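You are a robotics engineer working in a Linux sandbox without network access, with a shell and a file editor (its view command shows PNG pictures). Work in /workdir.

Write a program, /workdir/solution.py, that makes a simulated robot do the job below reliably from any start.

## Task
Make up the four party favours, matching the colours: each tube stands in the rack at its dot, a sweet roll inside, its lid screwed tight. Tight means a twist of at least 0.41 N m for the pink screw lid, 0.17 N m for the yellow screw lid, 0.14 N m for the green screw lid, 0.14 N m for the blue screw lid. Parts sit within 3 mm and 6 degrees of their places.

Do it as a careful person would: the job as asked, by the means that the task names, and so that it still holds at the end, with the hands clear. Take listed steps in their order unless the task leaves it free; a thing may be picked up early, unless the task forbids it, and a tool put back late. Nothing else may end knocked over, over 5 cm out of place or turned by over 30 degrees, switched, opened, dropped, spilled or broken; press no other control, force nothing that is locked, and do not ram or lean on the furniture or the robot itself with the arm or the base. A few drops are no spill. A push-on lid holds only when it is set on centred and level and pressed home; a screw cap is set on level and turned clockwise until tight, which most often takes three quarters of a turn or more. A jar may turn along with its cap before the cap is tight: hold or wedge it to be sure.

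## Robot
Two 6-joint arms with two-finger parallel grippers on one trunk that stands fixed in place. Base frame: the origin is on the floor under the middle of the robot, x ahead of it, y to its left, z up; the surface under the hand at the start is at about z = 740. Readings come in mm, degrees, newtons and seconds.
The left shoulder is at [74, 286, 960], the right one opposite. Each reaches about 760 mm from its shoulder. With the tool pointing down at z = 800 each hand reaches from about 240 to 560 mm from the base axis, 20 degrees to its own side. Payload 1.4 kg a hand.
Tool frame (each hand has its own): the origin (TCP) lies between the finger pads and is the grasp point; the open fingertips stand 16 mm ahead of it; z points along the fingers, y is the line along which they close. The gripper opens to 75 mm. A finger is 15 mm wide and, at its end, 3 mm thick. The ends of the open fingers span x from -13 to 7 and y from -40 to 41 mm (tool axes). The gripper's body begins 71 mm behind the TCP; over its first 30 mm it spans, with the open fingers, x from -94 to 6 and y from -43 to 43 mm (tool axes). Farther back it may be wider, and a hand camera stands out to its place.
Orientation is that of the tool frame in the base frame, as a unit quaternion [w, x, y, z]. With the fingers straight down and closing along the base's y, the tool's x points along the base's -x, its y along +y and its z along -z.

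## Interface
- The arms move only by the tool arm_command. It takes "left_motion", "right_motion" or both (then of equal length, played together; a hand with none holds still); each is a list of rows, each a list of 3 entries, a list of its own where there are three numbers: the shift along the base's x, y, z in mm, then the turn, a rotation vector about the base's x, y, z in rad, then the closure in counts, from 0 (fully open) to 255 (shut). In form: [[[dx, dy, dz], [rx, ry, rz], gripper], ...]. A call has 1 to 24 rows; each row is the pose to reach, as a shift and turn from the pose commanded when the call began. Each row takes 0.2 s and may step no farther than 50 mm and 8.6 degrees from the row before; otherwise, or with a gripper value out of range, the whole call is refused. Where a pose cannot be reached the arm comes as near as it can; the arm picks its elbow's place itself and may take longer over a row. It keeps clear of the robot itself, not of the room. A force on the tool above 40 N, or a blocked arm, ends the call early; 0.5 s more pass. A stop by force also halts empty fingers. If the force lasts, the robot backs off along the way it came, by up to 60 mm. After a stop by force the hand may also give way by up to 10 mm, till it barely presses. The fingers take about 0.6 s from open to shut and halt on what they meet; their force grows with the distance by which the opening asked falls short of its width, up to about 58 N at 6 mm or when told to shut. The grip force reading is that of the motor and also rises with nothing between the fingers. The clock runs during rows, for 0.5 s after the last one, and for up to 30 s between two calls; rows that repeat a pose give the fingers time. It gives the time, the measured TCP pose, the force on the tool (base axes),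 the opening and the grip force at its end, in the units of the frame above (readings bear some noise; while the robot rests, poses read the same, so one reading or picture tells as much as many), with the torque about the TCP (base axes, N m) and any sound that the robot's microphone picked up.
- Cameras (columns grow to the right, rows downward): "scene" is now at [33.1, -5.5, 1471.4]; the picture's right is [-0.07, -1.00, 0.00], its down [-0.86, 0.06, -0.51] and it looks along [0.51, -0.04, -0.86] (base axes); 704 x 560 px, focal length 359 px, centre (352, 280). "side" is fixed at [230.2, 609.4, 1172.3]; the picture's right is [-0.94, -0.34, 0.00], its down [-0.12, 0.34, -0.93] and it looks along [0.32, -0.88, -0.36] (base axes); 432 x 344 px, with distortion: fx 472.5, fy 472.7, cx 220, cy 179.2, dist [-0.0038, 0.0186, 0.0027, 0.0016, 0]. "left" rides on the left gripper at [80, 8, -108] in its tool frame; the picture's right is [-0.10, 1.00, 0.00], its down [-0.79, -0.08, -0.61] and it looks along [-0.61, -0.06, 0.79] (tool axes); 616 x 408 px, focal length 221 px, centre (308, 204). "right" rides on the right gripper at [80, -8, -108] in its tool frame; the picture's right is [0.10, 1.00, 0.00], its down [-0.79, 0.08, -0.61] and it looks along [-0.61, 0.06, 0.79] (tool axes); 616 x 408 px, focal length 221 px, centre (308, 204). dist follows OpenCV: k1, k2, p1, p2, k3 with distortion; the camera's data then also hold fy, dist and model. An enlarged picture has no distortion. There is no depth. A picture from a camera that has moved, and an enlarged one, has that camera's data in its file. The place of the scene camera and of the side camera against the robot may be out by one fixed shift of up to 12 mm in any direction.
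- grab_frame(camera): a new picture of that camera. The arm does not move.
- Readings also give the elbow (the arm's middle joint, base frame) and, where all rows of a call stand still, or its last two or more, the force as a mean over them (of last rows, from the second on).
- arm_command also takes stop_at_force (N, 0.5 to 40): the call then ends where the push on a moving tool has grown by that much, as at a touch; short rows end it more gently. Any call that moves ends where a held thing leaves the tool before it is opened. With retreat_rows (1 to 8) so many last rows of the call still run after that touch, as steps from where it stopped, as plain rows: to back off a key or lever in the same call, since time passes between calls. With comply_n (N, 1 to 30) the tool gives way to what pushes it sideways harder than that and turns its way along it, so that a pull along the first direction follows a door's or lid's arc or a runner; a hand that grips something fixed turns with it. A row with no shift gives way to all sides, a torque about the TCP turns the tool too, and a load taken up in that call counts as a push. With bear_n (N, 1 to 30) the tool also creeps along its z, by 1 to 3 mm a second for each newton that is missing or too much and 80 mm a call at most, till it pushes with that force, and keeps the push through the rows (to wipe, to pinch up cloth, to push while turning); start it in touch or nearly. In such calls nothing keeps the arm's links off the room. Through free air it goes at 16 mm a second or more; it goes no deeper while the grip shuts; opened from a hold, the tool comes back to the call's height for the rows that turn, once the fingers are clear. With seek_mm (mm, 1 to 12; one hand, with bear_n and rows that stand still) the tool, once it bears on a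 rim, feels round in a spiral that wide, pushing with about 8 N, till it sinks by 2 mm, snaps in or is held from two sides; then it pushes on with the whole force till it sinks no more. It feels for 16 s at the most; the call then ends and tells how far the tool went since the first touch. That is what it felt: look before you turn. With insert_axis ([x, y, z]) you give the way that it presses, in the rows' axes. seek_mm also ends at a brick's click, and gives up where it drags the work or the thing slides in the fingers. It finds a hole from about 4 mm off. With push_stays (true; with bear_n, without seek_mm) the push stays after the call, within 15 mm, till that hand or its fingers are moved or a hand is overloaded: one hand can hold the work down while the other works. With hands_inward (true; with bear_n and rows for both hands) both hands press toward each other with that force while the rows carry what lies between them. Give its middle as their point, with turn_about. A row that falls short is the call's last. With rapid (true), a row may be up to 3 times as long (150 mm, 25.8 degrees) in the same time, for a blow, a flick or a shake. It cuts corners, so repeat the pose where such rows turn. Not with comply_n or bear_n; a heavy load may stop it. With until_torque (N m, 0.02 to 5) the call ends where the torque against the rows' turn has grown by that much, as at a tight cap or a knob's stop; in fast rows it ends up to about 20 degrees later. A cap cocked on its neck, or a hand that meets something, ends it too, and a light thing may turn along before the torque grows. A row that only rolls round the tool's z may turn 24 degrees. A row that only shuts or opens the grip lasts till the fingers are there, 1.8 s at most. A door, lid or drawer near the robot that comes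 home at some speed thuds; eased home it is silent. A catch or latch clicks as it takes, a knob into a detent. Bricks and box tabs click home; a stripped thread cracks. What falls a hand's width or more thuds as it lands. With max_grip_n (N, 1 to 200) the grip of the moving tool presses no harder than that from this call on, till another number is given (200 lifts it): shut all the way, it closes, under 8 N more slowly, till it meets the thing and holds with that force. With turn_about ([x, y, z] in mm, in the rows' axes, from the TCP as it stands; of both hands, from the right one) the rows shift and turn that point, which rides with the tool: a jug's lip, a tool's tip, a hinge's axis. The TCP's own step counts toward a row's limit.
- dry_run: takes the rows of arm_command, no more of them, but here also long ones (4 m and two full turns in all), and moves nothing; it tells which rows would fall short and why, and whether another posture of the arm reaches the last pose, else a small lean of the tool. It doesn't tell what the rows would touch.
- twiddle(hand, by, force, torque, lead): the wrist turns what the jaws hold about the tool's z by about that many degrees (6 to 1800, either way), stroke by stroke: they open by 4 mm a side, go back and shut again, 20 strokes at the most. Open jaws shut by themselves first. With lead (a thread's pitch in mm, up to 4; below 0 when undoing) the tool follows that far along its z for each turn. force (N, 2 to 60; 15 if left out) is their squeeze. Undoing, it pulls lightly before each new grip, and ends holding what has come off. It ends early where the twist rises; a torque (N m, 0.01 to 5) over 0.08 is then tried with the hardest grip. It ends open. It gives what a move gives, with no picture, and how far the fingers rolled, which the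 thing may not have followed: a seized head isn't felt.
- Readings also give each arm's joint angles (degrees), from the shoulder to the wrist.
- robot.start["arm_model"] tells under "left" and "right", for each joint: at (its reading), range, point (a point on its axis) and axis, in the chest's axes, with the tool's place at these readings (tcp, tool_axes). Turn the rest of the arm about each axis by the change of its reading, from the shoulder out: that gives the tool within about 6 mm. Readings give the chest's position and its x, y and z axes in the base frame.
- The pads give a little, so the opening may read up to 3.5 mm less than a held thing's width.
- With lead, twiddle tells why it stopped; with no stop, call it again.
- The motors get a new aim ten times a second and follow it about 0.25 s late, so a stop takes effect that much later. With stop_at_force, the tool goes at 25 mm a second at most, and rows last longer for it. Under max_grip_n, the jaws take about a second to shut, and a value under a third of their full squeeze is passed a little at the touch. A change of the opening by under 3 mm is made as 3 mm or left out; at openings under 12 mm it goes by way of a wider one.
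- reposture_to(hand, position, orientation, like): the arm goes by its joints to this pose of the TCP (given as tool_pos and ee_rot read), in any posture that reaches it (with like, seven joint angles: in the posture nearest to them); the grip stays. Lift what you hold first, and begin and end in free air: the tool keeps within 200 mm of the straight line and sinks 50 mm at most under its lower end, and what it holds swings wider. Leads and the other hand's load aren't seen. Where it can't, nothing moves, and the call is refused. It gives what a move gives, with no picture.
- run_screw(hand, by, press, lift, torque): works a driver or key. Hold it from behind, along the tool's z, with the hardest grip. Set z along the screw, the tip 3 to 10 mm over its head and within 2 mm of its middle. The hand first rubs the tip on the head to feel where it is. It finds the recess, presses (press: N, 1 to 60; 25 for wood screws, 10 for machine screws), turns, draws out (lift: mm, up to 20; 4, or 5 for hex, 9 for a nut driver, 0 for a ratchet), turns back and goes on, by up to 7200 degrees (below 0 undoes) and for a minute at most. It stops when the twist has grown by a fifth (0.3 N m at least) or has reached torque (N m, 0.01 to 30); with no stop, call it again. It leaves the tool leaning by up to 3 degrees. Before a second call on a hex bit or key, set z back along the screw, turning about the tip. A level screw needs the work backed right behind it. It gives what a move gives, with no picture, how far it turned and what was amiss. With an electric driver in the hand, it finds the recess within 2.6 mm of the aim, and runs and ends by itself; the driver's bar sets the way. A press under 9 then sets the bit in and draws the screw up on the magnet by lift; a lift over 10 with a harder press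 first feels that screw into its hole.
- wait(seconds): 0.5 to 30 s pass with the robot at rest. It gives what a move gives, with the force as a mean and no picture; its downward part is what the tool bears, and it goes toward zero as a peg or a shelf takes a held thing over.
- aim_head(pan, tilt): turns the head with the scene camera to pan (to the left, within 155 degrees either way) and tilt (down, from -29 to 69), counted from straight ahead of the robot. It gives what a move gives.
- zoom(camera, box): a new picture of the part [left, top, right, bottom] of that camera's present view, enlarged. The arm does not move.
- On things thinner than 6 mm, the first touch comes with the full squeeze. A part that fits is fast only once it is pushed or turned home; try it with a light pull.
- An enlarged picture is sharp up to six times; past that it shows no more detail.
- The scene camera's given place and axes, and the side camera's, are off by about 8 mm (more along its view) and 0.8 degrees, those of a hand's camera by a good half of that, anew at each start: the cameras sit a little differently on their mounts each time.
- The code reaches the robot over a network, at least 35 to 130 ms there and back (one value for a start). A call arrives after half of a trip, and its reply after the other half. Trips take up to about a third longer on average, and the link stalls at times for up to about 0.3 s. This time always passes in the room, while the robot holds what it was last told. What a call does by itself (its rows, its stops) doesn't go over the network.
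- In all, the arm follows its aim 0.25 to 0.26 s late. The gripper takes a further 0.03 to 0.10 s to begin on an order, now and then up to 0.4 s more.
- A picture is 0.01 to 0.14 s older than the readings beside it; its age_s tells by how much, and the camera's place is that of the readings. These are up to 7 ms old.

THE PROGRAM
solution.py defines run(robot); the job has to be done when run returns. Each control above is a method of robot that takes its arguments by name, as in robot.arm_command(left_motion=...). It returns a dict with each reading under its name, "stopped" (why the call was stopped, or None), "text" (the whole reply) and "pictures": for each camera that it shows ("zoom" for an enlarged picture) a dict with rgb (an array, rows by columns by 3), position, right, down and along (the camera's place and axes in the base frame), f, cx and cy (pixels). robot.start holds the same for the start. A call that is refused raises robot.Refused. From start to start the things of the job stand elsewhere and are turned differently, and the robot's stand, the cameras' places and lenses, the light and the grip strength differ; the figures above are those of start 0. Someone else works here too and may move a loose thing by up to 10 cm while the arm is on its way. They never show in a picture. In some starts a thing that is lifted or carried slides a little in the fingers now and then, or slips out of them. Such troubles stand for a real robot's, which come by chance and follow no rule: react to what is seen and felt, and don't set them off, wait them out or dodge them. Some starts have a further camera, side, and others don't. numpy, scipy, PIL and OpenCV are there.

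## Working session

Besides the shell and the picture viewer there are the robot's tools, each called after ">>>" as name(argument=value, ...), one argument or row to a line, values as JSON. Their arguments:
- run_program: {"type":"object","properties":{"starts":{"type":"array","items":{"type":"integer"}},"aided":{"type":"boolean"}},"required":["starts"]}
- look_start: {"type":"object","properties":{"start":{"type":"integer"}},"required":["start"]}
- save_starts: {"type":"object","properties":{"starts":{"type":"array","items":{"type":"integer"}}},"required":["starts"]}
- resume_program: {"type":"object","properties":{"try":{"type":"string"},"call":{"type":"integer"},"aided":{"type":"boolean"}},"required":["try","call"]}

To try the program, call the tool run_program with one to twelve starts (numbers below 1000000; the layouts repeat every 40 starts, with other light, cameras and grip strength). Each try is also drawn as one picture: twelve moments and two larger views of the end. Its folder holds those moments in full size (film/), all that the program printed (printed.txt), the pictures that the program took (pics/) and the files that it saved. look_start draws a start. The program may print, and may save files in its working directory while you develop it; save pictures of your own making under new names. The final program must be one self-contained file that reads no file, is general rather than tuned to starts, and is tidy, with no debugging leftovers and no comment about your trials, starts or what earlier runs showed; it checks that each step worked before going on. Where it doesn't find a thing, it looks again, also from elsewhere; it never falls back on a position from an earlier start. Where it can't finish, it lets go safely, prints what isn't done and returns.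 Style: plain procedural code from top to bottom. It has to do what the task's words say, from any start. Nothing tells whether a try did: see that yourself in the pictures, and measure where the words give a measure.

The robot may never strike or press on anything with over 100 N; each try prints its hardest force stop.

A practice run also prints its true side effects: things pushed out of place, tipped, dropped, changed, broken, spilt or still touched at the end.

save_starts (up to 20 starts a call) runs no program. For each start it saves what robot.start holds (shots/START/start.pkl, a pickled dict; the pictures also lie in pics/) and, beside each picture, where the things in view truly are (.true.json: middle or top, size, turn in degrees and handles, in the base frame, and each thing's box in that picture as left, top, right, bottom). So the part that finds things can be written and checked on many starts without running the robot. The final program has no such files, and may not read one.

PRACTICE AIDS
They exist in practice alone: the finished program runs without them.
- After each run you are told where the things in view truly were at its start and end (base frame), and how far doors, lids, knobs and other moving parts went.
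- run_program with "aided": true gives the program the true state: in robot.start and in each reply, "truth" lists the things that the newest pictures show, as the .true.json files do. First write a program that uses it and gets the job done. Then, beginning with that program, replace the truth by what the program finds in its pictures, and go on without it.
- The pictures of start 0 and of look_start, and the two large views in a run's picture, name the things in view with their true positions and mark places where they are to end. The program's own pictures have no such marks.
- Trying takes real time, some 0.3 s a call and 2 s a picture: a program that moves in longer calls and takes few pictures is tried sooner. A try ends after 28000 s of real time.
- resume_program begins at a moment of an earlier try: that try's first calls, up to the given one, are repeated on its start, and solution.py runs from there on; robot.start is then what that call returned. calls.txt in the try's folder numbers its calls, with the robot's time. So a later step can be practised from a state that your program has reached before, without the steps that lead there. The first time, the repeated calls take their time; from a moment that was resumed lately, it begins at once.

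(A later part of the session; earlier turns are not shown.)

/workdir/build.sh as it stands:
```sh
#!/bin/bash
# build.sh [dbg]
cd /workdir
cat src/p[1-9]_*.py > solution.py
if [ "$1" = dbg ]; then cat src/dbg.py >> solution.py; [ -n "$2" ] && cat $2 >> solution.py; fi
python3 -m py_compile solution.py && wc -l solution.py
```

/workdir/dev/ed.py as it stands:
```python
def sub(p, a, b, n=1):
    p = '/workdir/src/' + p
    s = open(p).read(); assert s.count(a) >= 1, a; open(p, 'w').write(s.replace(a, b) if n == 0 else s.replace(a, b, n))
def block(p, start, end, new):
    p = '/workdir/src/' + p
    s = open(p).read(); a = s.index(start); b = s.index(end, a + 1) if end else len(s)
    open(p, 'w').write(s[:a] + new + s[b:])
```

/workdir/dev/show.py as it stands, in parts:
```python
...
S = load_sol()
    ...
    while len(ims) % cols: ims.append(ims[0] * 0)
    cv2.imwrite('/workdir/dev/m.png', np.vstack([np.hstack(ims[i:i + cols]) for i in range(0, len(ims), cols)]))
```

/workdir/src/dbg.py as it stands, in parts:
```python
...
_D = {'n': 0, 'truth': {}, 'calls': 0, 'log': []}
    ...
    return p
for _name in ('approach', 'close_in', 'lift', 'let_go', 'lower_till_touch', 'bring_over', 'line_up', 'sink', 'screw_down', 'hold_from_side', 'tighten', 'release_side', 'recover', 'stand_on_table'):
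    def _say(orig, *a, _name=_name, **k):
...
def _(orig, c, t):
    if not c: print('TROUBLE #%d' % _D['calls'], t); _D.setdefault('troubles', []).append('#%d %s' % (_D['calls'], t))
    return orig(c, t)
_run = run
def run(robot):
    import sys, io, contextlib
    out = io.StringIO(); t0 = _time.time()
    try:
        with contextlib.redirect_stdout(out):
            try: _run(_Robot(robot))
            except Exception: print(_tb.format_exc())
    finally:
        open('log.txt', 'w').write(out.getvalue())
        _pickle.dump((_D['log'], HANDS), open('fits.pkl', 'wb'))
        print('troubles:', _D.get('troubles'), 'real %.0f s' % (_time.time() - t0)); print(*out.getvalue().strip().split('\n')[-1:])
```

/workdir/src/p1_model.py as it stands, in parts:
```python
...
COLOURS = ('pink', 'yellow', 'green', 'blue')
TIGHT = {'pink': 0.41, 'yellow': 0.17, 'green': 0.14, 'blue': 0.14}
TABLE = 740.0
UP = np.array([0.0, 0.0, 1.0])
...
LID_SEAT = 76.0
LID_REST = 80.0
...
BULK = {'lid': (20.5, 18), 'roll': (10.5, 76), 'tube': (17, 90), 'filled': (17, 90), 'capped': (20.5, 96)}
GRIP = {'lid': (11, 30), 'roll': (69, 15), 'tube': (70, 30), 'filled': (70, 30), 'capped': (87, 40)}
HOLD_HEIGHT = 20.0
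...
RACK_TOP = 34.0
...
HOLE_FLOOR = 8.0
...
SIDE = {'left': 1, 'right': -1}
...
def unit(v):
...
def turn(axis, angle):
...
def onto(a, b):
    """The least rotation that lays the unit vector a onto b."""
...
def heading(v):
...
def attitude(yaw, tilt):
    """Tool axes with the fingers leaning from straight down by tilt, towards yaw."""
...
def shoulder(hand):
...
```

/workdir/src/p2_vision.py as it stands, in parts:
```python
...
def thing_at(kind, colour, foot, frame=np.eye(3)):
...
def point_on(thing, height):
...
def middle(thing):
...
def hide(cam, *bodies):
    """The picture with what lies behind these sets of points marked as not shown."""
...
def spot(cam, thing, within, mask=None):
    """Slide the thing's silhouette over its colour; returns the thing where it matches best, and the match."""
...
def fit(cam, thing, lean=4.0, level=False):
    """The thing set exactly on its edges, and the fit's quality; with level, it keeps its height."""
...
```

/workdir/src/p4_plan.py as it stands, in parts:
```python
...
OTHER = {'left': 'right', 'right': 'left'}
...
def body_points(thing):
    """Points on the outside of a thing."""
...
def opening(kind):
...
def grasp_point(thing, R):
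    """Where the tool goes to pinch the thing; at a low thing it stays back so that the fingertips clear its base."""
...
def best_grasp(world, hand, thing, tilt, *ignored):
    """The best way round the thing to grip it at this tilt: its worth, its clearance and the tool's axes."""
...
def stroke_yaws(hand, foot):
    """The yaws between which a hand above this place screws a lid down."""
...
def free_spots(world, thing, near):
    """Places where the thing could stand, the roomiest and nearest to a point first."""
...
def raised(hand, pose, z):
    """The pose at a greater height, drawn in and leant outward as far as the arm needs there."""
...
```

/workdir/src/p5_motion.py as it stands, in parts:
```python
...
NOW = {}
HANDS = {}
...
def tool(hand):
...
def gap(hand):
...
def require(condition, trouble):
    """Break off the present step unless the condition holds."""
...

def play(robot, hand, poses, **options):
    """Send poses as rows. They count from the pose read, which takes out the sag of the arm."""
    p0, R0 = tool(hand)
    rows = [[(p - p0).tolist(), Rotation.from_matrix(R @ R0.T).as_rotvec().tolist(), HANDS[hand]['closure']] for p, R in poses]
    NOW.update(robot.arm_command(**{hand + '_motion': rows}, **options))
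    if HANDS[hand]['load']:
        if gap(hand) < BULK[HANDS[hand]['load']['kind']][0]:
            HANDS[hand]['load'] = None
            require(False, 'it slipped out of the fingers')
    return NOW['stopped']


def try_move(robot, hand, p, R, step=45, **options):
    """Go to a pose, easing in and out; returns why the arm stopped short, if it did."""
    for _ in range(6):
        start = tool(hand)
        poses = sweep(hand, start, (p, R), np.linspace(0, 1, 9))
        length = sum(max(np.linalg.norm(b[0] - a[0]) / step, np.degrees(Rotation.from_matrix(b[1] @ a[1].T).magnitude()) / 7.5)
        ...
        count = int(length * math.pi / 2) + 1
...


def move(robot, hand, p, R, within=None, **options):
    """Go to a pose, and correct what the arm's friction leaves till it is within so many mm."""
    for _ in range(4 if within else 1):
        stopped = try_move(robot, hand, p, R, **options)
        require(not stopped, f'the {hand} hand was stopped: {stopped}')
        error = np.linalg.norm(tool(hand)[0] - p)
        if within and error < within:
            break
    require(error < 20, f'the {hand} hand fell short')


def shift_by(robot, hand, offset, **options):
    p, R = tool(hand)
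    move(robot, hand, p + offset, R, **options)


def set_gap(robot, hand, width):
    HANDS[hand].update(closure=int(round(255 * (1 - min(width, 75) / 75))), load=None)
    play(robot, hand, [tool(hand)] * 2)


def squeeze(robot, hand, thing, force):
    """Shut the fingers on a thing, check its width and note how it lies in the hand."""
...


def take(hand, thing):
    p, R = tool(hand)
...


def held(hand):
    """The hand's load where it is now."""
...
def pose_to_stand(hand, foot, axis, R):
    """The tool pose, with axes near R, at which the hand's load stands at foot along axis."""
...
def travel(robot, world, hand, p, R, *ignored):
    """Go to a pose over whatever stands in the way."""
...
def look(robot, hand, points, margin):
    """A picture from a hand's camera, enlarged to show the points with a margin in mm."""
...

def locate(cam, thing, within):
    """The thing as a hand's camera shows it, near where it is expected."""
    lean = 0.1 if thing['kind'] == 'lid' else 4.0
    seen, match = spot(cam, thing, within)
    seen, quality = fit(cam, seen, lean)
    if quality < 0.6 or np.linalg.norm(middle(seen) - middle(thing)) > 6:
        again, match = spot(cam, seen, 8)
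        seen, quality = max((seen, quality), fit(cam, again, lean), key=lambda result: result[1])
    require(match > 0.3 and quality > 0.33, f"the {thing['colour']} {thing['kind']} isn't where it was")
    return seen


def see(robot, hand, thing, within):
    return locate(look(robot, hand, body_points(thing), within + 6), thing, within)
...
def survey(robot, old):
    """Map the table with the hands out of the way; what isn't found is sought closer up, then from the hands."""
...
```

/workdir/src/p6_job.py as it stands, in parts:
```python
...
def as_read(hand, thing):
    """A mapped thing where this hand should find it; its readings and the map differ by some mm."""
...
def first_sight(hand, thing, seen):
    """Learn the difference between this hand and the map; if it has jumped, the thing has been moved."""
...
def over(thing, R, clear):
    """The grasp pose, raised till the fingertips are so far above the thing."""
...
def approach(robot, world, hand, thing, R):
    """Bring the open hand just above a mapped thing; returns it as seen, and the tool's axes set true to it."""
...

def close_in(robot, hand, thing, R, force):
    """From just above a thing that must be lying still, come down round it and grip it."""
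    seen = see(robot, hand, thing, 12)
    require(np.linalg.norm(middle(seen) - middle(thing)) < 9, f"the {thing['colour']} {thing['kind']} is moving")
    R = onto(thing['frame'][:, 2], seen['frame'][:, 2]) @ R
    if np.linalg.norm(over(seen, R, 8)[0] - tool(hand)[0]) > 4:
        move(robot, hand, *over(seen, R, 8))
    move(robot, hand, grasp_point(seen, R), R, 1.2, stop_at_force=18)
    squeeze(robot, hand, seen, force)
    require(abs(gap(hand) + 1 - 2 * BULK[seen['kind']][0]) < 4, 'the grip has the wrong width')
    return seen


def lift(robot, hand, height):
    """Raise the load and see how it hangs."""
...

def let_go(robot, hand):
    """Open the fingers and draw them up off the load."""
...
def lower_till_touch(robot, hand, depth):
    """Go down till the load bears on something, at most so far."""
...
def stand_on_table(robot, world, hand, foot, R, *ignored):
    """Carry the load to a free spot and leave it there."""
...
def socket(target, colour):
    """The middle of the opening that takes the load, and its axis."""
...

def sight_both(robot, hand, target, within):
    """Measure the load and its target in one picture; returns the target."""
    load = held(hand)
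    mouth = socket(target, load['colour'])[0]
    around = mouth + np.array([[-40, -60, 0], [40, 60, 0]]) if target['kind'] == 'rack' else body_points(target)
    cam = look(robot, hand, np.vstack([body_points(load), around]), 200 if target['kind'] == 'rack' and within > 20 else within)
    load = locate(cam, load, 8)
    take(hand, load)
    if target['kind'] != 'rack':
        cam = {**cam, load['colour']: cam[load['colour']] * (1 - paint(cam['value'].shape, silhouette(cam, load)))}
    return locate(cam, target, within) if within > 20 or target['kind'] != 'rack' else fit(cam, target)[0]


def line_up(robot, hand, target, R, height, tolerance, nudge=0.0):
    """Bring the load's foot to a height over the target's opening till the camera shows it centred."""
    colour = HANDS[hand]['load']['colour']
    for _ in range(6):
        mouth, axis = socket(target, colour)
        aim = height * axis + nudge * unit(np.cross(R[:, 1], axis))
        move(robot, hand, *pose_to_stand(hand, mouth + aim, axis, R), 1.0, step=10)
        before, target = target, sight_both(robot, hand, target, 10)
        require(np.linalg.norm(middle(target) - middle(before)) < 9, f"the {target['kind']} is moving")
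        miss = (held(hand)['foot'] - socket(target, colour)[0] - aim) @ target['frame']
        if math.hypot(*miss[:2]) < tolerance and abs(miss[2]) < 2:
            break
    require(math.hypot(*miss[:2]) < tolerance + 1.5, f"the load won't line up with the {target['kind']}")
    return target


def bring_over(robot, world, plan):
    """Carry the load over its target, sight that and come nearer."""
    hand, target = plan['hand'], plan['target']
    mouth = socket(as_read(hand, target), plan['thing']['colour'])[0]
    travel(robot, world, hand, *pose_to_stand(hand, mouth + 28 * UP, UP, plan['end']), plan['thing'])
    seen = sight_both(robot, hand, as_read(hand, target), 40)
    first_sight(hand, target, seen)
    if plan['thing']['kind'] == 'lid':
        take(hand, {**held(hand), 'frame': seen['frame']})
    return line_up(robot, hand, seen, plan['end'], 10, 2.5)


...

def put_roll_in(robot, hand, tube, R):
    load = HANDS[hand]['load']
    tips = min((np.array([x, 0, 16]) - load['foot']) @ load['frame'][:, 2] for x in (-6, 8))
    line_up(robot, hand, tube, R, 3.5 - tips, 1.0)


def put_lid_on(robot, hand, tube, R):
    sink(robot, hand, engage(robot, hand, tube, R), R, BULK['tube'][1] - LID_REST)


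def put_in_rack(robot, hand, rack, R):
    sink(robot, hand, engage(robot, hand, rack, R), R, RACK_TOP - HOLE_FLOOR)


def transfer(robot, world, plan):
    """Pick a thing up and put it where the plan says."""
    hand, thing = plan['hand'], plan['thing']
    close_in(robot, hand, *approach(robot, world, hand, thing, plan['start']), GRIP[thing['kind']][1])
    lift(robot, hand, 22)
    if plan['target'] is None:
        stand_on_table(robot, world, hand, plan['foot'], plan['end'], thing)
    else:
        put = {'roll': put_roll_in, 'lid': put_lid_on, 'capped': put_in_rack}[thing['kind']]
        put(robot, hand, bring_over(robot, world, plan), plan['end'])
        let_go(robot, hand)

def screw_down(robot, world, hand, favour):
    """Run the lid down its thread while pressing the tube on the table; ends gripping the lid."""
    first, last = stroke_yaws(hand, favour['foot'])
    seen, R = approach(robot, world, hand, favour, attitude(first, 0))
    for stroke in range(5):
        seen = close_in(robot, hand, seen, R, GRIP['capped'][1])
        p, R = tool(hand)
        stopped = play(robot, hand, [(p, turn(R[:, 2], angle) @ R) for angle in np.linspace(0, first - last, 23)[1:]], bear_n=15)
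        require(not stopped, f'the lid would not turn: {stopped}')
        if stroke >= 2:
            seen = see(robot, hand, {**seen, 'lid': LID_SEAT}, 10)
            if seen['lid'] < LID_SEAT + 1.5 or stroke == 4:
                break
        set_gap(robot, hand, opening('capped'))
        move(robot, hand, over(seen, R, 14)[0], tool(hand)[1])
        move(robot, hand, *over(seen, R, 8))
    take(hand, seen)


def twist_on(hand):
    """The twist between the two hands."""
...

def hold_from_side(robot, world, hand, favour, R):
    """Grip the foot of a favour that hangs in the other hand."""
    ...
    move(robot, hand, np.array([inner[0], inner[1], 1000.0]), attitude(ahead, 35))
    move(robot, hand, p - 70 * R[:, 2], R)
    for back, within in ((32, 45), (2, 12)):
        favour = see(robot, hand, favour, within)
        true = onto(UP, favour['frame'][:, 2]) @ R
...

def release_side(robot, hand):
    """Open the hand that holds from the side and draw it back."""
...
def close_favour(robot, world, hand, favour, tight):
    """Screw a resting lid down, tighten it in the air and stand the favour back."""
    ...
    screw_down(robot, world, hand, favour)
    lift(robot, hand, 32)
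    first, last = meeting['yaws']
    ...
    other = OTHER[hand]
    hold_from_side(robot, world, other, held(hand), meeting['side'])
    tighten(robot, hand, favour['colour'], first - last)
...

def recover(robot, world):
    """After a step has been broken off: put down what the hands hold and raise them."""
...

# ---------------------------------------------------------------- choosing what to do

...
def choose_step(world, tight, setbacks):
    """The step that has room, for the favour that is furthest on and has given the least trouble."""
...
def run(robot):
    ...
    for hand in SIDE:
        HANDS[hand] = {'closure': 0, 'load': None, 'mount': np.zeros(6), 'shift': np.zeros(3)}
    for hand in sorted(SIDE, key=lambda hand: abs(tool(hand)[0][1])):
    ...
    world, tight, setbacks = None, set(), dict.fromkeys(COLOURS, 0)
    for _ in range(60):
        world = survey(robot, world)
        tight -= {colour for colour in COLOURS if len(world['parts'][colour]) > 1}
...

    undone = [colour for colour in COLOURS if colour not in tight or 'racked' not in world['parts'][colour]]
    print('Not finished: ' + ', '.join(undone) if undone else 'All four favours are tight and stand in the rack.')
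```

```bash
cd /workdir && cp -r src bak/src2 && cat > dev/e1.py <<'E'
import sys; sys.path.insert(0,'/workdir/dev')
from ed import *
f='p5_motion.py'
block(f,'def play(','def try_move(','''def play(robot, hand, poses, **options):
    """Send poses as rows. They count from the pose read, which takes out the sag of the arm."""
    p0, R0 = tool(hand)
    rows = [[(p - p0).tolist(), Rotation.from_matrix(R @ R0.T).as_rotvec().tolist(), HANDS[hand]['closure']] for p, R in poses]
    NOW.update(robot.arm_command(**{hand + '_motion': rows}, **options))
    for holder, state in HANDS.items():
        if state['load'] and gap(holder) < state['width'] - 6:
            state['load'] = None
            require(False, 'it slipped out of the fingers')
    return NOW['stopped']


''')
block(f,'def move(','def shift_by(','''def move(robot, hand, p, R, within=None, **options):
    """Go to a pose, and correct what the arm's friction leaves till it is within so many mm."""
    for _ in range(3 if within else 1):
        stopped = try_move(robot, hand, p, R, **options)
        require(not stopped, f'the {hand} hand was stopped: {stopped}')
        if within and np.linalg.norm(tool(hand)[0] - p) < within:
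            break
    require(not within or np.linalg.norm(tool(hand)[0] - p) < within + 5, f'the {hand} hand fell short')


def edge_to(robot, hand, p, R):
    """Go to a pose nearby, always arriving from the same side so as to take up the play in the gears."""
    aside = 5 * unit(np.cross(UP, p - shoulder(hand))) + 3 * UP
    if np.linalg.norm(tool(hand)[0] - p) > 12 or not np.allclose(R, tool(hand)[1], atol=0.05):
        move(robot, hand, p + aside, R, step=12)
    stopped = play(robot, hand, [(p + share * aside, R) for share in (1, 1, 0.66, 0.33, 0, 0)])
    require(not stopped, f'the {hand} hand was stopped: {stopped}')


''')
block(f,'def squeeze(','def take(','''def squeeze(robot, hand, thing, force, width):
    """Shut the fingers on a thing, check its width and note how it lies in the hand."""
    HANDS[hand].update(closure=255, width=width)
    play(robot, hand, [tool(hand)] * 3, max_grip_n=force)
    require(abs(gap(hand) + 1 - width) < 4, 'the grip has the wrong width')
    take(hand, thing)


''')
block(f,'def locate(','def see(','''def locate(cam, thing, within):
    """The thing as a hand's camera shows it, near where it is expected."""
    lean = {'lid': 0.1, 'rack': 4.0 if within > 20 else 1.0}.get(thing['kind'], 4.0)
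    seen, match = spot(cam, thing, within)
    seen, quality = fit(cam, seen, lean)
    if quality < 0.6 or np.linalg.norm(middle(seen) - middle(thing)) > 6:
        again, match = spot(cam, seen, 8)
        seen, quality = max((seen, quality), fit(cam, again, lean), key=lambda result: result[1])
    require(match > 0.25 and quality > 0.35, f"the {thing['colour']} {thing['kind']} isn't where it was")
    return seen


''')
f='p6_job.py'
block(f,'def close_in(','def lift(','''def close_in(robot, hand, thing, R, force):
    """From just above a thing that must be lying still, come down round it and grip it."""
    seen = see(robot, hand, thing, 12)
    require(np.linalg.norm(middle(seen) - middle(thing)) < 9, f"the {thing['colour']} {thing['kind']} is moving")
    R = onto(thing['frame'][:, 2], seen['frame'][:, 2]) @ R
    if np.linalg.norm(over(seen, R, 8)[0] - tool(hand)[0]) > 4:
        move(robot, hand, *over(seen, R, 8))
    move(robot, hand, grasp_point(seen, R), R, 1.8, stop_at_force=20)
    HANDS[hand]['origin'] = None
    squeeze(robot, hand, seen, force, 2 * BULK[seen['kind']][0])
    return seen


''')
block(f,'def lift(','def let_go(','''def lift(robot, hand, mapped, height):
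    """Raise the load and see how it hangs."""
    HANDS[hand]['origin'] = mapped
    shift_by(robot, hand, height * UP, step=15)
    take(hand, see(robot, hand, held(hand), 12))


''')
block(f,'def sight_both(','def put_roll_in(','''def sight_both(robot, hand, target, within):
    """Measure the load and its target in one picture; returns the target."""
    load = held(hand)
    mouth, axis = socket(target, load['colour'])
    around = mouth + np.array([[-40, -60, 0], [40, 60, 0]]) if target['kind'] == 'rack' else body_points(target)
    cam = look(robot, hand, np.vstack([body_points(load), around]), 200 if target['kind'] == 'rack' and within > 20 else within)
    if load['kind'] != 'roll' or (load['foot'] - mouth) @ axis > -15:
        take(hand, locate(cam, load, 12))
        cam = hide(cam, body_points(held(hand)))
    return locate(cam, target, within)


def offset_from(hand, target):
    """Where the load's foot is from the target's opening, in the target's axes."""
    return (held(hand)['foot'] - socket(target, HANDS[hand]['load']['colour'])[0]) @ target['frame']


def line_up(robot, hand, target, R, height, tolerance, nudge=0.0):
    """Bring the load's foot to a height over the target's opening till the camera shows it centred."""
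    for attempt in range(7):
        mouth, axis = socket(target, HANDS[hand]['load']['colour'])
        aim = height * axis + nudge * unit(np.cross(R[:, 1], axis))
        edge_to(robot, hand, *pose_to_stand(hand, mouth + aim, axis, R))
        before, target = target, sight_both(robot, hand, target, 10)
        require(np.linalg.norm(middle(target) - middle(before)) < 10, f"the {target['kind']} is moving")
        miss = offset_from(hand, target) - aim @ target['frame']
        if math.hypot(*miss[:2]) < tolerance + 0.15 * attempt and abs(miss[2]) < 3:
            return target
    require(False, f"the load won't line up with the {target['kind']}")


def bring_over(robot, world, plan):
    """Carry the load over its target, sight that and come nearer."""
    hand, target = plan['hand'], plan['target']
    mouth = socket(as_read(hand, target), plan['thing']['colour'])[0]
    travel(robot, world, hand, *pose_to_stand(hand, mouth + 30 * UP, UP, plan['end']), plan['thing'])
    seen = sight_both(robot, hand, as_read(hand, target), 30 if target['kind'] == 'rack' else 40)
    first_sight(hand, target, seen)
    if plan['thing']['kind'] == 'lid':
        take(hand, {**held(hand), 'frame': seen['frame']})
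    return line_up(robot, hand, seen, plan['end'], 12, 4.0)


def sink(robot, hand, target, depth):
    """Lower the load's foot so far past the target's opening; returns the target and the depth seen."""
    shift_by(robot, hand, -(offset_from(hand, target)[2] + depth) * target['frame'][:, 2], step=4)
    target = sight_both(robot, hand, target, 10)
    return target, -offset_from(hand, target)[2]


def engage(robot, hand, target, R):
    """Start the load on or in its target; where it catches on the rim, lift it and try beside that."""
    for nudge in (0, 0, 1.2, -1.2, 2.2, -2.2):
        target, depth = sink(robot, hand, line_up(robot, hand, target, R, 4.5, 0.7, nudge), 7)
        if depth > 3.5:
            return target
        shift_by(robot, hand, (depth + 8) * UP)
        target = sight_both(robot, hand, target, 10)
    require(False, f"the load catches on the {target['kind']}")


''')
block(f,'def put_roll_in(','def transfer(','''def put_roll_in(robot, hand, tube, R):
    """Lower the roll into the middle of the tube till the fingertips are just above the rim."""
    tube = line_up(robot, hand, tube, R, 5, 1.0)
    load = HANDS[hand]['load']
    tips = min((np.array([x, 0, 16]) - load['foot']) @ load['frame'][:, 2] for x in (-6, 8))
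    tube = sink(robot, hand, tube, tips - 8)[0]
    for _ in range(4):
        miss = offset_from(hand, tube) + [0, 0, tips - 4]
        if math.hypot(*miss[:2]) < 1.0 and miss[2] < 2.5:
            break
        shift_by(robot, hand, -tube['frame'] @ miss)
        tube = sight_both(robot, hand, tube, 10)
    require(offset_from(hand, tube)[2] < -30, "the roll won't go in")


def put_lid_on(robot, hand, tube, R):
    sink(robot, hand, engage(robot, hand, tube, R), BULK['tube'][1] - LID_REST)


def put_in_rack(robot, hand, rack, R):
    sink(robot, hand, engage(robot, hand, rack, R), RACK_TOP - HOLE_FLOOR)


''')
sub(f,"    lift(robot, hand, 22)\n","    lift(robot, hand, thing, 22)\n")
block(f,'def screw_down(','def twist_on(','''def screw_down(robot, world, hand, favour):
    """Run the lid down its thread while pressing the tube on the table; ends gripping the lid."""
    first, last = stroke_yaws(hand, favour['foot'])
    seen, R = approach(robot, world, hand, favour, attitude(first, 0))
    for stroke in range(7):
        seen = close_in(robot, hand, seen, R, GRIP['capped'][1])
        if seen['lid'] < LID_SEAT + 1:
            return
        p, R = tool(hand)
        angles, press = np.linspace(0, first - last, 22), 6 + stroke
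        stopped = play(robot, hand, [(p + press * R[:, 2], turn(R[:, 2], angle) @ R) for angle in angles]
                       + [(p + R[:, 2], turn(R[:, 2], angles[-1]) @ R)] * 2)
        require(not stopped, f'the lid would not turn: {stopped}')
        set_gap(robot, hand, opening('capped'))
        move(robot, hand, over(seen, R, 14)[0], tool(hand)[1])
        move(robot, hand, *over(seen, R, 8))
    require(False, "the lid won't go down its thread")


''')
block(f,'def hold_from_side(','def release_side(','''def hold_from_side(robot, hand, favour, R):
    """Grip the foot of a favour that hangs in the other hand."""
    set_gap(robot, hand, 62)
    p = point_on(favour, HOLD_HEIGHT)
    inner = p - 230 * unit(R[:, 2] * [1, 1, 0])
    move(robot, hand, np.array([inner[0], inner[1], 1000.0]), attitude(heading(R[:, 2]), 35))
    HANDS[hand]['beside'] = True
    move(robot, hand, p - 70 * R[:, 2], R)
    for back, within in ((32, 45), (2, 12)):
        favour = see(robot, hand, favour, within)
        true = onto(UP, favour['frame'][:, 2]) @ R
        move(robot, hand, point_on(favour, HOLD_HEIGHT) - back * true[:, 2], true, 1.5, step=15)
    squeeze(robot, hand, favour, 200, 2 * BULK['tube'][0])


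def tighten(robot, hand, colour, span):
    """Turn the lid against the other hand, stroke by stroke, till the twist shows that it is tight."""
    R_first, straining = tool(hand)[1], 0
    for _ in range(8):
        favour = held(hand)
        squeeze(robot, hand, favour, 200, 2 * BULK['lid'][0])
        p, R = tool(hand)
        for _ in range(60):
            turned = np.degrees(Rotation.from_matrix(tool(hand)[1] @ R.T).as_rotvec() @ R[:, 2])
            if turned > span - 6:
                break
            step = 3 if twist_on(hand) > 0.1 else 7
            play(robot, hand, [(p, turn(R[:, 2], turned + angle) @ R) for angle in (step / 2, step, step)])
            straining += twist_on(hand) > TIGHT[colour] + 0.05
            if twist_on(hand) > TIGHT[colour] + 0.19 or straining > 14:
                return
        set_gap(robot, hand, opening('capped') - 4)
        move(robot, hand, p, R_first)
        favour = see(robot, hand, favour, 10)
        R = onto(-R_first[:, 2], favour['frame'][:, 2]) @ R_first
        move(robot, hand, grasp_point(favour, R), R, 1.5)
        take(hand, favour)
    require(False, "the lid won't get tight")


''')
sub(f,"    move(robot, hand, p - 70 * R[:, 2], R)\n    inner = p - 230","    move(robot, hand, p - 70 * R[:, 2], R)\n    HANDS[hand]['beside'] = False\n    inner = p - 230")
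sub(f,"lift(robot, hand, 32)","lift(robot, hand, favour, 32)")
sub(f,"hold_from_side(robot, world, other,","hold_from_side(robot, other,")
block(f,'def recover(','# ---------------------------------------------------------------- choosing','''def put_down(robot, world, hand):
    """Stand a lifted load back, or on the nearest free spot that the hand can reach as it holds it."""
    origin, load = HANDS[hand]['origin'], held(hand)
    axis = HANDS[hand]['load']['frame'][:, 2]
    tilt = math.degrees(math.atan2(-axis[0], -axis[2]))
    shift_by(robot, hand, UP * np.clip(TABLE + 110 - load['foot'][2], 0, 35), step=15)
    for foot in [origin['foot'] * [1, 1, 0] + TABLE * UP] + free_spots(world, origin, load['foot']):
        _, room, R = best_grasp(world, hand, thing_at(load['kind'], load['colour'], foot), tilt, origin)
        if room > 2:
            return stand_on_table(robot, world, hand, foot, R, origin)
    lower_till_touch(robot, hand, 150)
    let_go(robot, hand)


def clear_hands(robot, world):
    """After a step has been broken off: put down what the hands hold and draw them clear."""
    for hand in SIDE:
        if HANDS[hand]['beside']:
            top = OTHER[hand]
            if HANDS[hand]['load'] and not HANDS[top]['load']:
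                favour, HANDS[hand]['load'] = held(hand), None
                squeeze(robot, top, favour, GRIP['capped'][1], 2 * BULK['lid'][0])
            release_side(robot, hand)
    for hand in SIDE:
        if HANDS[hand]['load'] and HANDS[hand]['origin']:
            put_down(robot, world, hand)
        elif HANDS[hand]['closure'] == 255:
            set_gap(robot, hand, HANDS[hand]['width'] + 12)
            move(robot, hand, *raised(hand, tool(hand), tool(hand)[0][2] + 40), step=20)


''')
sub(f,"'mount': np.zeros(6), 'shift': np.zeros(3)}","'width': 0, 'origin': None, 'beside': False,\n                       'mount': np.zeros(6), 'shift': np.zeros(3)}")
block(f,'    for _ in range(60):\n        world = survey','    undone =','''    for _ in range(90):
        plan = None
        try:
            clear_hands(robot, world)
            world = survey(robot, world)
            tight -= {colour for colour in COLOURS if len(world['parts'][colour]) > 1}
            plan = choose_step(world, tight, setbacks)
            if not plan:
                break
            if 'screw' in plan:
                close_favour(robot, world, plan['hand'], plan['screw'], tight)
            else:
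                transfer(robot, world, plan)
        except (RuntimeError, robot.Refused) as trouble:
            print(f'{trouble}; looking again')
            if plan:
                setbacks[plan['colour']] += 1

''')
f='dbg.py'
sub(f,"'recover', 'stand_on_table'","'put_down', 'stand_on_table'")
sub(f,"    return orig(c, t)\n","    if len(_D.get('troubles', [])) > _D.get('most', 4): raise KeyboardInterrupt\n    return orig(c, t)\n")
sub(f,"except Exception: print","except BaseException: print")
E
python3 dev/e1.py && ./build.sh dbg && python3 - <<'E'
import sys; sys.path.insert(0,'/workdir/dev')
from show import *
R=S.attitude(0,40); axis=R.T@S.UP; print(np.degrees(np.arctan2(-axis[0],-axis[2])))
E
cat dev/tplan.py; (timeout 550 python3 dev/tsim.py 0 1 2 3 4 5 6 7 8 9 10 11 | cut -c1-260)
```

```text
1368 solution.py
40.0
import sys, pickle, glob, time
sys.path.insert(0,'/workdir/dev')
from tab import truth
for f in ('p1_model','p2_vision','p3_map','p4_plan'): exec(open(f'/workdir/src/{f}.py').read())
np.set_printoptions(precision=0, suppress=True, linewidth=200)
def world_of(n):
    T = truth(n); r = T['brown favour rack']
    rack = {**thing_at('rack', 'brown', [*r['centre'][:2], 740], turn(UP, r['yaw'])), 'dots': dict(zip(COLOURS, HOLES))}
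    parts = {c: {k: thing_at(k, c, [*T[c + ' ' + nm]['centre'][:2], 740]) for k, nm in (('lid', 'screw lid'), ('roll', 'sweet roll'), ('tube', 'banded tube'))} for c in COLOURS}
    sx, sy = np.array(T['pink soap box']['centre'][:2]) - [358, 210]
    x, y = np.meshgrid(*(np.arange(low, high, CELL) for low, high in AREA.T)); x = x - sx; y = y - sy
    top = (x > 245) & (y > -312)
    foreign = (abs(x - 358) < 46) & (abs(y - 210) < 29) | (abs(x - 343) < 30) & (abs(y - 305) < 30) | (abs(x - 463) < 30) & (abs(y - 275) < 52) | (x > 540) & (y > 195) & (y < 330)
    w = {'rack': rack, 'parts': parts, 'foreign': CELL * cv2.distanceTransform((~foreign).astype(np.uint8), cv2.DIST_L2, 5), 'room': CELL * cv2.distanceTransform((top & ~foreign).astype(np.uint8), cv2.DIST_L2, 5)}
    w['things'] = [rack] + [t for p in parts.values() for t in p.values()]
    return w
0 OK 3s p.rR30/27 p.lR0/19 Sl[885,80] p.cR30/21 y.rL40/46 y.lL30/21 Sl[855,110] y.cL65/21 g.rR10/32 g.lR10/19 Sl[855,70] g.cL50/20 b.t>L20/61 b.rR10/59 b.lL0/20 Sl[870,70] b.cL40/21
1 OK 2s p.rR40/17 p.lL20/22 Sl[855,70] p.cL30/23 y.t>L10/23 y.rR40/38 y.lL0/24 Sl[855,90] y.cR50/21 g.rR20/47 g.lL10/35 Sl[855,90] g.cR40/22 b.t>L20/44 b.rR10/54 b.lR10/23 Sr[855,100] b.cR40/22
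2 OK 3s p.rR20/38 p.lR40/14 Sl[855,80] p.cL40/29 y.t>L30/24 y.rR10/30 y.lR10/18 Sl[855,90] y.cR58/18 g.t>L10/24 g.rR10/44 g.lR20/19 Sl[855,90] g.cR50/18 b.t>L10/47 b.rR0/40 b.lL0/72 Sl[855,100] b.cR50/18
3 OK 2s p.rR10/19 p.lR0/21 Sl[855,100] p.cL40/37 y.rL30/17 y.lL10/18 Sl[855,70] y.cR40/19 g.rR30/40 g.lL10/25 Sl[855,90] g.cR30/18 b.rR20/99 b.lR20/26 Sl[855,80] b.cR30/18
4 OK 3s p.rR20/33 p.lR20/20 Sl[855,90] p.cL30/63 y.t>L20/24 y.rR10/48 y.lL40/23 Sr[870,90] y.cR40/23 g.t>L0/12 g.rR10/48 g.lR20/19 Sr[870,90] g.cR40/23 b.rR10/36 b.lR0/30 Sr[855,90] b.cR30/16
5 missing 'pink soap box'
6 missing 'pink soap box'
7 missing 'pink soap box'
8 missing 'pink soap box'
9 OK 3s p.rR10/27 p.lR10/21 Sl[855,70] p.cL40/27 y.t>L20/17 y.rR0/48 y.lR40/18 Sl[870,70] y.cR40/20 g.rR30/24 g.lR30/16 Sl[855,80] g.cR40/19 b.t>L10/52 b.rR0/90 b.lR0/24 Sl[870,70] b.cR30/19
10 OK 2s p.rR10/24 p.lR10/18 Sr[870,90] p.cR20/18 y.rR20/18 y.lL10/19 Sl[855,70] y.cR20/19 g.t>L0/18 g.rR0/32 g.lR0/34 Sl[855,90] g.cR0/22 b.t>L10/23 b.rR0/70 b.lR0/36 Sl[855,90] b.cR0/18
11 OK 3s p.rR10/44 p.lR10/21 Sl[855,100] p.cR30/59 y.t>L10/27 y.rR10/59 y.lR30/17 Sl[855,100] y.cR50/17 g.rL50/22 g.lL20/35 Sl[855,100] g.cL50/22 b.t>L10/51 b.rR10/84 b.lL0/18 Sl[855,100] b.cL40/16
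```

```bash
cd /workdir && python3 - <<'E'
import sys; sys.path.insert(0,'/workdir/dev')
from ed import *
f='p6_job.py'
sub(f,"if seen['lid'] < LID_SEAT + 1:","if seen['lid'] < LID_SEAT + (0.6 if stroke < 3 else 2):")
sub(f,"""        elif HANDS[hand]['closure'] == 255:
            set_gap(robot, hand, HANDS[hand]['width'] + 12)
            move""","""        elif tool(hand)[0][2] < 900 or HANDS[hand]['load']:
            if HANDS[hand]['closure'] == 255:
                set_gap(robot, hand, HANDS[hand]['width'] + 12)
            move""")
E
./build.sh dbg
```

```text
1369 solution.py
```

>>> run_program(
  starts=[41,42,43,44,45,46],
  aided=true,
)

```text
start 41: the program ran to its end; ended at 103 s after 80 calls; force stops 0; side effects: none; picture: runs/018_start41/film.png
truly, at the start (base frame, mm): brown favour rack middle [599.0, 26.0, 757.0], turned -93.0 degrees; pink banded tube middle [436.0, 135.0, 785.0], turned -132.0 degrees; pink sweet roll middle [490.0, -190.0, 778.0], turned 39.0 degrees; yellow banded tube middle [513.0, 205.0, 785.0], turned 59.0 degrees; yellow sweet roll middle [462.0, -138.0, 778.0], turned 130.0 degrees; green banded tube middle [374.0, 108.0, 785.0], turned 104.0 degrees; green sweet roll middle [519.0, -124.0, 778.0], turned -105.0 degrees; blue banded tube middle [506.0, 128.0, 785.0], turned -15.0 degrees; blue sweet roll middle [353.0, -142.0, 778.0], turned 118.0 degrees; pink screw lid middle [493.0, -40.0, 749.0], turned -84.0 degrees; yellow screw lid middle [444.0, 39.0, 749.0], turned -68.0 degrees; green screw lid middle [419.0, -37.0, 749.0], turned -145.0 degrees; blue screw lid middle [351.0, 24.0, 749.0], turned -102.0 degrees; pink soap box middle [408.0, 310.0, 756.0], turned -90.0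 degrees; blue yo-yo box middle [393.0, 405.0, 758.0], turned -90.0 degrees; green crayon box middle [513.0, 375.0, 753.0], turned -90.0 degrees
truly, at the end (base frame, mm): brown favour rack middle [599.0, 26.0, 757.0], turned -93.0 degrees; pink banded tube middle [436.0, 135.0, 785.0], turned -132.0 degrees; pink sweet roll middle [490.0, -190.0, 778.0], turned 39.0 degrees; yellow banded tube middle [513.0, 205.0, 785.0], turned 59.0 degrees; yellow sweet roll middle [462.0, -138.0, 778.0], turned 130.0 degrees; green banded tube middle [374.0, 108.0, 785.0], turned 104.0 degrees; green sweet roll middle [519.0, -124.0, 778.0], turned -105.0 degrees; blue banded tube middle [506.0, 128.0, 785.0], turned -15.0 degrees; blue sweet roll middle [353.0, -142.0, 778.0], turned 118.0 degrees; pink screw lid middle [493.0, -40.0, 749.0], turned -84.0 degrees; yellow screw lid middle [444.0, 39.0, 749.0], turned -68.0 degrees; green screw lid middle [419.0, -37.0, 749.0], turned -145.0 degrees; blue screw lid middle [351.0, 24.0, 749.0], turned -102.0 degrees; blue yo-yo box middle [393.0, 405.0, 758.0], turned -90.0 degrees; pink soap box middle [408.0, 310.0, 756.0], turned -90.0 degrees; brown shipping box right bottom flap middle [401.0, 555.0, 744.0], turned to -0.0 degrees (shut 90.0, open 0.0)
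truly, parts that move: brown shipping box right bottom flap turns from 90 (shut) to 0 (open) degrees: -0 at the start, -0 to -0 on the way, -0 at the end
troubles: ["#24 the rack isn't to be seen", "#38 the rack isn't to be seen", "#52 the rack isn't to be seen", "#66 the rack isn't to be seen", "#80 the rack isn't to be seen"] real 110 s
KeyboardInterrupt

start 42: the program ran to its end; ended at 95 s after 80 calls; force stops 0; side effects: none; picture: runs/018_start42/film.png
truly, at the start (base frame, mm): brown favour rack middle [626.0, 9.0, 757.0], turned -87.0 degrees; pink banded tube middle [407.0, 84.0, 785.0], turned 22.0 degrees; pink sweet roll middle [429.0, -165.0, 778.0], turned 171.0 degrees; yellow banded tube middle [609.0, 235.0, 785.0], turned 101.0 degrees; yellow sweet roll middle [365.0, -176.0, 778.0], turned 23.0 degrees; green banded tube middle [518.0, 164.0, 785.0], turned 109.0 degrees; green sweet roll middle [426.0, -33.0, 778.0], turned 141.0 degrees; blue banded tube middle [483.0, 92.0, 785.0], turned -85.0 degrees; blue sweet roll middle [328.0, -118.0, 778.0], turned -165.0 degrees; pink screw lid middle [546.0, 5.0, 749.0], turned -1.0 degrees; yellow screw lid middle [478.0, -33.0, 749.0], turned -88.0 degrees; green screw lid middle [353.0, -46.0, 749.0], turned 118.0 degrees; blue screw lid middle [419.0, 155.0, 749.0], turned -88.0 degrees; pink soap box middle [408.0, 310.0, 756.0], turned -90.0 degrees; blue yo-yo box middle [393.0, 405.0, 758.0], turned -90.0 degrees; green crayon box middle [513.0, 375.0, 753.0], turned -90.0 degrees
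truly, at the end (base frame, mm): brown favour rack middle [626.0, 9.0, 757.0], turned -87.0 degrees; pink banded tube middle [407.0, 84.0, 785.0], turned 22.0 degrees; pink sweet roll middle [429.0, -165.0, 778.0], turned 171.0 degrees; yellow banded tube middle [609.0, 235.0, 785.0], turned 101.0 degrees; yellow sweet roll middle [365.0, -176.0, 778.0], turned 23.0 degrees; green banded tube middle [518.0, 164.0, 785.0], turned 109.0 degrees; green sweet roll middle [426.0, -33.0, 778.0], turned 141.0 degrees; blue banded tube middle [483.0, 92.0, 785.0], turned -85.0 degrees; blue sweet roll middle [328.0, -118.0, 778.0], turned -165.0 degrees; pink screw lid middle [546.0, 5.0, 749.0], turned -1.0 degrees; yellow screw lid middle [478.0, -33.0, 749.0], turned -88.0 degrees; green screw lid middle [353.0, -46.0, 749.0], turned 118.0 degrees; blue screw lid middle [419.0, 155.0, 749.0], turned -88.0 degrees; blue yo-yo box middle [393.0, 405.0, 758.0], turned -90.0 degrees; pink soap box middle [408.0, 310.0, 756.0], turned -90.0 degrees; brown shipping box right bottom flap middle [401.0, 555.0, 744.0], turned to -0.0 degrees (shut 90.0, open 0.0)
truly, parts that move: brown shipping box right bottom flap turns from 90 (shut) to 0 (open) degrees: -0 at the start, -0 to -0 on the way, -0 at the end
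troubles: ["#24 the rack isn't to be seen", "#38 the rack isn't to be seen", "#52 the rack isn't to be seen", "#66 the rack isn't to be seen", "#80 the rack isn't to be seen"] real 109 s
KeyboardInterrupt

start 43: the program ran to its end; ended at 96 s after 80 calls; force stops 0; side effects: none; picture: runs/018_start43/film.png
truly, at the start (base frame, mm): brown favour rack middle [596.0, -64.0, 757.0], turned -99.0 degrees; pink banded tube middle [326.0, 77.0, 785.0], turned 119.0 degrees; pink sweet roll middle [540.0, -235.0, 778.0], turned 94.0 degrees; yellow banded tube middle [440.0, 141.0, 785.0], turned -55.0 degrees; yellow sweet roll middle [397.0, -173.0, 778.0], turned 159.0 degrees; green banded tube middle [307.0, 178.0, 785.0], turned 50.0 degrees; green sweet roll middle [504.0, -194.0, 778.0], turned -20.0 degrees; blue banded tube middle [405.0, 82.0, 785.0], turned -82.0 degrees; blue sweet roll middle [372.0, -220.0, 778.0], turned -177.0 degrees; pink screw lid middle [487.0, -126.0, 749.0], turned -1.0 degrees; yellow screw lid middle [483.0, 36.0, 749.0], turned -36.0 degrees; green screw lid middle [342.0, -102.0, 749.0], turned 173.0 degrees; blue screw lid middle [472.0, -39.0, 749.0], turned 174.0 degrees; pink soap box middle [358.0, 260.0, 756.0], turned -90.0 degrees; blue yo-yo box middle [343.0, 355.0, 758.0], turned -90.0 degrees; green crayon box middle [463.0, 325.0, 753.0], turned -90.0 degrees
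truly, at the end (base frame, mm): brown favour rack middle [596.0, -64.0, 757.0], turned -99.0 degrees; pink banded tube middle [326.0, 77.0, 785.0], turned 119.0 degrees; pink sweet roll middle [540.0, -235.0, 778.0], turned 94.0 degrees; yellow banded tube middle [440.0, 141.0, 785.0], turned -55.0 degrees; yellow sweet roll middle [397.0, -173.0, 778.0], turned 159.0 degrees; green banded tube middle [307.0, 178.0, 785.0], turned 50.0 degrees; green sweet roll middle [504.0, -194.0, 778.0], turned -20.0 degrees; blue banded tube middle [405.0, 82.0, 785.0], turned -82.0 degrees; blue sweet roll middle [372.0, -220.0, 778.0], turned -177.0 degrees; pink screw lid middle [487.0, -126.0, 749.0], turned -1.0 degrees; yellow screw lid middle [483.0, 36.0, 749.0], turned -36.0 degrees; green screw lid middle [342.0, -102.0, 749.0], turned 173.0 degrees; blue screw lid middle [472.0, -39.0, 749.0], turned 174.0 degrees; blue yo-yo box middle [343.0, 355.0, 758.0], turned -90.0 degrees; brown shipping box right bottom flap middle [351.0, 505.0, 744.0], turned to -0.0 degrees (shut 90.0, open 0.0); brown shipping box back bottom flap middle [347.0, 535.0, 751.0], turned to 0.0 degrees (shut 90.0, open 0.0)
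truly, parts that move: brown shipping box right bottom flap turns from 90 (shut) to 0 (open) degrees: -0 at the start, -0 to -0 on the way, -0 at the end; brown shipping box back bottom flap turns from 90 (shut) to 0 (open) degrees: 0 at the start, 0 to 0 on the way, 0 at the end
troubles: ["#24 the rack isn't to be seen", "#38 the rack isn't to be seen", "#52 the rack isn't to be seen", "#66 the rack isn't to be seen", "#80 the rack isn't to be seen"] real 107 s
KeyboardInterrupt

start 44: the program ran to its end; ended at 95 s after 80 calls; force stops 0; side effects: none; picture: runs/018_start44/film.png
truly, at the start (base frame, mm): brown favour rack middle [578.0, -31.0, 757.0], turned -83.0 degrees; pink banded tube middle [350.0, 137.0, 785.0], turned 176.0 degrees; pink sweet roll middle [362.0, -89.0, 778.0], turned 0.0 degrees; yellow banded tube middle [509.0, 255.0, 785.0], turned -119.0 degrees; yellow sweet roll middle [337.0, -174.0, 778.0], turned -37.0 degrees; green banded tube middle [444.0, 285.0, 785.0], turned 135.0 degrees; green sweet roll middle [454.0, -207.0, 778.0], turned -176.0 degrees; blue banded tube middle [338.0, -10.0, 785.0], turned 66.0 degrees; blue sweet roll middle [499.0, -115.0, 778.0], turned -95.0 degrees; pink screw lid middle [437.0, -122.0, 749.0], turned -18.0 degrees; yellow screw lid middle [470.0, 38.0, 749.0], turned -69.0 degrees; green screw lid middle [289.0, -83.0, 749.0], turned 116.0 degrees; blue screw lid middle [319.0, 65.0, 749.0], turned -84.0 degrees; pink soap box middle [358.0, 310.0, 756.0], turned -90.0 degrees; blue yo-yo box middle [343.0, 405.0, 758.0], turned -90.0 degrees; green crayon box middle [463.0, 375.0, 753.0], turned -90.0 degrees
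truly, at the end (base frame, mm): brown favour rack middle [578.0, -31.0, 757.0], turned -83.0 degrees; pink banded tube middle [350.0, 137.0, 785.0], turned 176.0 degrees; pink sweet roll middle [362.0, -89.0, 778.0], turned 0.0 degrees; yellow banded tube middle [509.0, 255.0, 785.0], turned -119.0 degrees; yellow sweet roll middle [337.0, -174.0, 778.0], turned -37.0 degrees; green banded tube middle [444.0, 285.0, 785.0], turned 135.0 degrees; green sweet roll middle [454.0, -207.0, 778.0], turned -176.0 degrees; blue banded tube middle [338.0, -10.0, 785.0], turned 66.0 degrees; blue sweet roll middle [499.0, -115.0, 778.0], turned -95.0 degrees; pink screw lid middle [437.0, -122.0, 749.0], turned -18.0 degrees; yellow screw lid middle [470.0, 38.0, 749.0], turned -69.0 degrees; green screw lid middle [289.0, -83.0, 749.0], turned 116.0 degrees; blue screw lid middle [319.0, 65.0, 749.0], turned -84.0 degrees; blue yo-yo box middle [343.0, 405.0, 758.0], turned -90.0 degrees; pink soap box middle [358.0, 310.0, 756.0], turned -90.0 degrees; brown shipping box right bottom flap middle [351.0, 555.0, 744.0], turned to -0.0 degrees (shut 90.0, open 0.0)
truly, parts that move: brown shipping box right bottom flap turns from 90 (shut) to 0 (open) degrees: -0 at the start, -0 to -0 on the way, -0 at the end
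troubles: ["#24 the rack isn't to be seen", "#38 the rack isn't to be seen", "#52 the rack isn't to be seen", "#66 the rack isn't to be seen", "#80 the rack isn't to be seen"] real 114 s
KeyboardInterrupt

start 45: the program ran to its end; ended at 98 s after 82 calls; force stops 0; side effects: none; picture: runs/018_start45/film.png
truly, at the start (base frame, mm): brown favour rack middle [565.0, -96.0, 757.0], turned -75.0 degrees; pink banded tube middle [344.0, 70.0, 785.0], turned -104.0 degrees; pink sweet roll middle [463.0, -261.0, 778.0], turned 0.0 degrees; yellow banded tube middle [373.0, 158.0, 785.0], turned -39.0 degrees; yellow sweet roll middle [345.0, -173.0, 778.0], turned 21.0 degrees; green banded tube middle [300.0, 136.0, 785.0], turned -146.0 degrees; green sweet roll middle [428.0, -176.0, 778.0], turned 147.0 degrees; blue banded tube middle [498.0, 100.0, 785.0], turned 44.0 degrees; blue sweet roll middle [295.0, -167.0, 778.0], turned 125.0 degrees; pink screw lid middle [444.0, -123.0, 749.0], turned -96.0 degrees; yellow screw lid middle [456.0, -49.0, 749.0], turned 97.0 degrees; green screw lid middle [448.0, 32.0, 749.0], turned -104.0 degrees; blue screw lid middle [315.0, -44.0, 749.0], turned 86.0 degrees; pink soap box middle [358.0, 260.0, 756.0], turned -90.0 degrees; blue yo-yo box middle [343.0, 355.0, 758.0], turned -90.0 degrees; green crayon box middle [463.0, 325.0, 753.0], turned -90.0 degrees
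truly, at the end (base frame, mm): brown favour rack middle [565.0, -96.0, 757.0], turned -75.0 degrees; pink banded tube middle [344.0, 70.0, 785.0], turned -104.0 degrees; pink sweet roll middle [463.0, -261.0, 778.0], turned 0.0 degrees; yellow banded tube middle [373.0, 158.0, 785.0], turned -39.0 degrees; yellow sweet roll middle [345.0, -173.0, 778.0], turned 21.0 degrees; green banded tube middle [300.0, 136.0, 785.0], turned -146.0 degrees; green sweet roll middle [428.0, -176.0, 778.0], turned 147.0 degrees; blue banded tube middle [498.0, 100.0, 785.0], turned 44.0 degrees; blue sweet roll middle [295.0, -167.0, 778.0], turned 125.0 degrees; pink screw lid middle [444.0, -123.0, 749.0], turned -96.0 degrees; yellow screw lid middle [456.0, -49.0, 749.0], turned 97.0 degrees; green screw lid middle [448.0, 32.0, 749.0], turned -104.0 degrees; blue screw lid middle [315.0, -44.0, 749.0], turned 86.0 degrees; blue yo-yo box middle [343.0, 355.0, 758.0], turned -90.0 degrees; brown shipping box right bottom flap middle [351.0, 505.0, 744.0], turned to -0.0 degrees (shut 90.0, open 0.0); brown shipping box back bottom flap middle [347.0, 535.0, 751.0], turned to 0.0 degrees (shut 90.0, open 0.0)
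truly, parts that move: brown shipping box right bottom flap turns from 90 (shut) to 0 (open) degrees: -0 at the start, -0 to -0 on the way, -0 at the end; brown shipping box back bottom flap turns from 90 (shut) to 0 (open) degrees: 0 at the start, 0 to 0 on the way, 0 at the end
troubles: ["#26 the rack isn't to be seen", "#40 the rack isn't to be seen", "#54 the rack isn't to be seen", "#68 the rack isn't to be seen", "#82 the rack isn't to be seen"] real 108 s
KeyboardInterrupt

start 46: the program ran to its end; ended at 1307 s after 821 calls; force stops 0; side effects: favour lid green is still touched; picture: runs/018_start46/film.png
truly, at the start (base frame, mm): brown favour rack middle [665.0, -114.0, 757.0], turned -73.0 degrees; pink banded tube middle [386.0, 2.0, 785.0], turned -10.0 degrees; pink sweet roll middle [530.0, -237.0, 778.0], turned -15.0 degrees; yellow banded tube middle [532.0, 134.0, 785.0], turned 16.0 degrees; yellow sweet roll middle [379.0, -250.0, 778.0], turned 161.0 degrees; green banded tube middle [411.0, 115.0, 785.0], turned -50.0 degrees; green sweet roll middle [546.0, -69.0, 778.0], turned -146.0 degrees; blue banded tube middle [553.0, 76.0, 785.0], turned -98.0 degrees; blue sweet roll middle [515.0, -304.0, 778.0], turned 64.0 degrees; pink screw lid middle [493.0, -177.0, 749.0], turned -79.0 degrees; yellow screw lid middle [479.0, -33.0, 749.0], turned 151.0 degrees; green screw lid middle [458.0, -271.0, 749.0], turned -114.0 degrees; blue screw lid middle [418.0, -153.0, 749.0], turned 24.0 degrees; pink soap box middle [458.0, 210.0, 756.0], turned -90.0 degrees; blue yo-yo box middle [443.0, 305.0, 758.0], turned -90.0 degrees; green crayon box middle [563.0, 275.0, 753.0], turned -90.0 degrees
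truly, at the end (base frame, mm): brown favour rack middle [664.0, -114.0, 757.0], turned -73.0 degrees; pink banded tube middle [444.0, -138.0, 759.0], turned -131.0 degrees; pink sweet roll middle [443.0, -135.0, 756.0], turned 31.0 degrees; yellow banded tube middle [655.0, -83.0, 793.0], turned -15.0 degrees; yellow sweet roll middle [652.0, -82.0, 790.0], turned 150.0 degrees; green banded tube middle [667.0, -134.0, 851.0], turned -169.0 degrees; green sweet roll middle [666.0, -133.0, 848.0], turned 119.0 degrees; blue banded tube middle [553.0, 76.0, 785.0], turned -98.0 degrees; blue sweet roll middle [515.0, -304.0, 778.0], turned 64.0 degrees; pink screw lid middle [466.0, -171.0, 761.0], turned 36.0 degrees; yellow screw lid middle [655.0, -83.0, 832.0], turned -95.0 degrees; green screw lid middle [670.0, -134.0, 890.0], turned -6.0 degrees; blue screw lid middle [413.0, -157.0, 749.0], turned 26.0 degrees; leaflet middle [910.0, -101.0, 873.0], turned -91.0 degrees; brown shipping box back bottom flap middle [447.0, 485.0, 751.0], turned to 0.0 degrees (shut 90.0, open 0.0); brown shipping box right bottom flap middle [451.0, 455.0, 744.0], turned to -0.0 degrees (shut 90.0, open 0.0)
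truly, parts that move: brown shipping box right bottom flap turns from 90 (shut) to 0 (open) degrees: -0 at the start, -0 to -0 on the way, -0 at the end; brown shipping box back bottom flap turns from 90 (shut) to 0 (open) degrees: 0 at the start, 0 to 0 on the way, 0 at the end
troubles: ["#59 the pink lid isn't where it was", '#109 the pink capped is moving', "#226 the pink capped isn't where it was", "#780 the brown rack isn't where it was", "#821 the brown rack isn't where it was"] real 1350 s
KeyboardInterrupt
```

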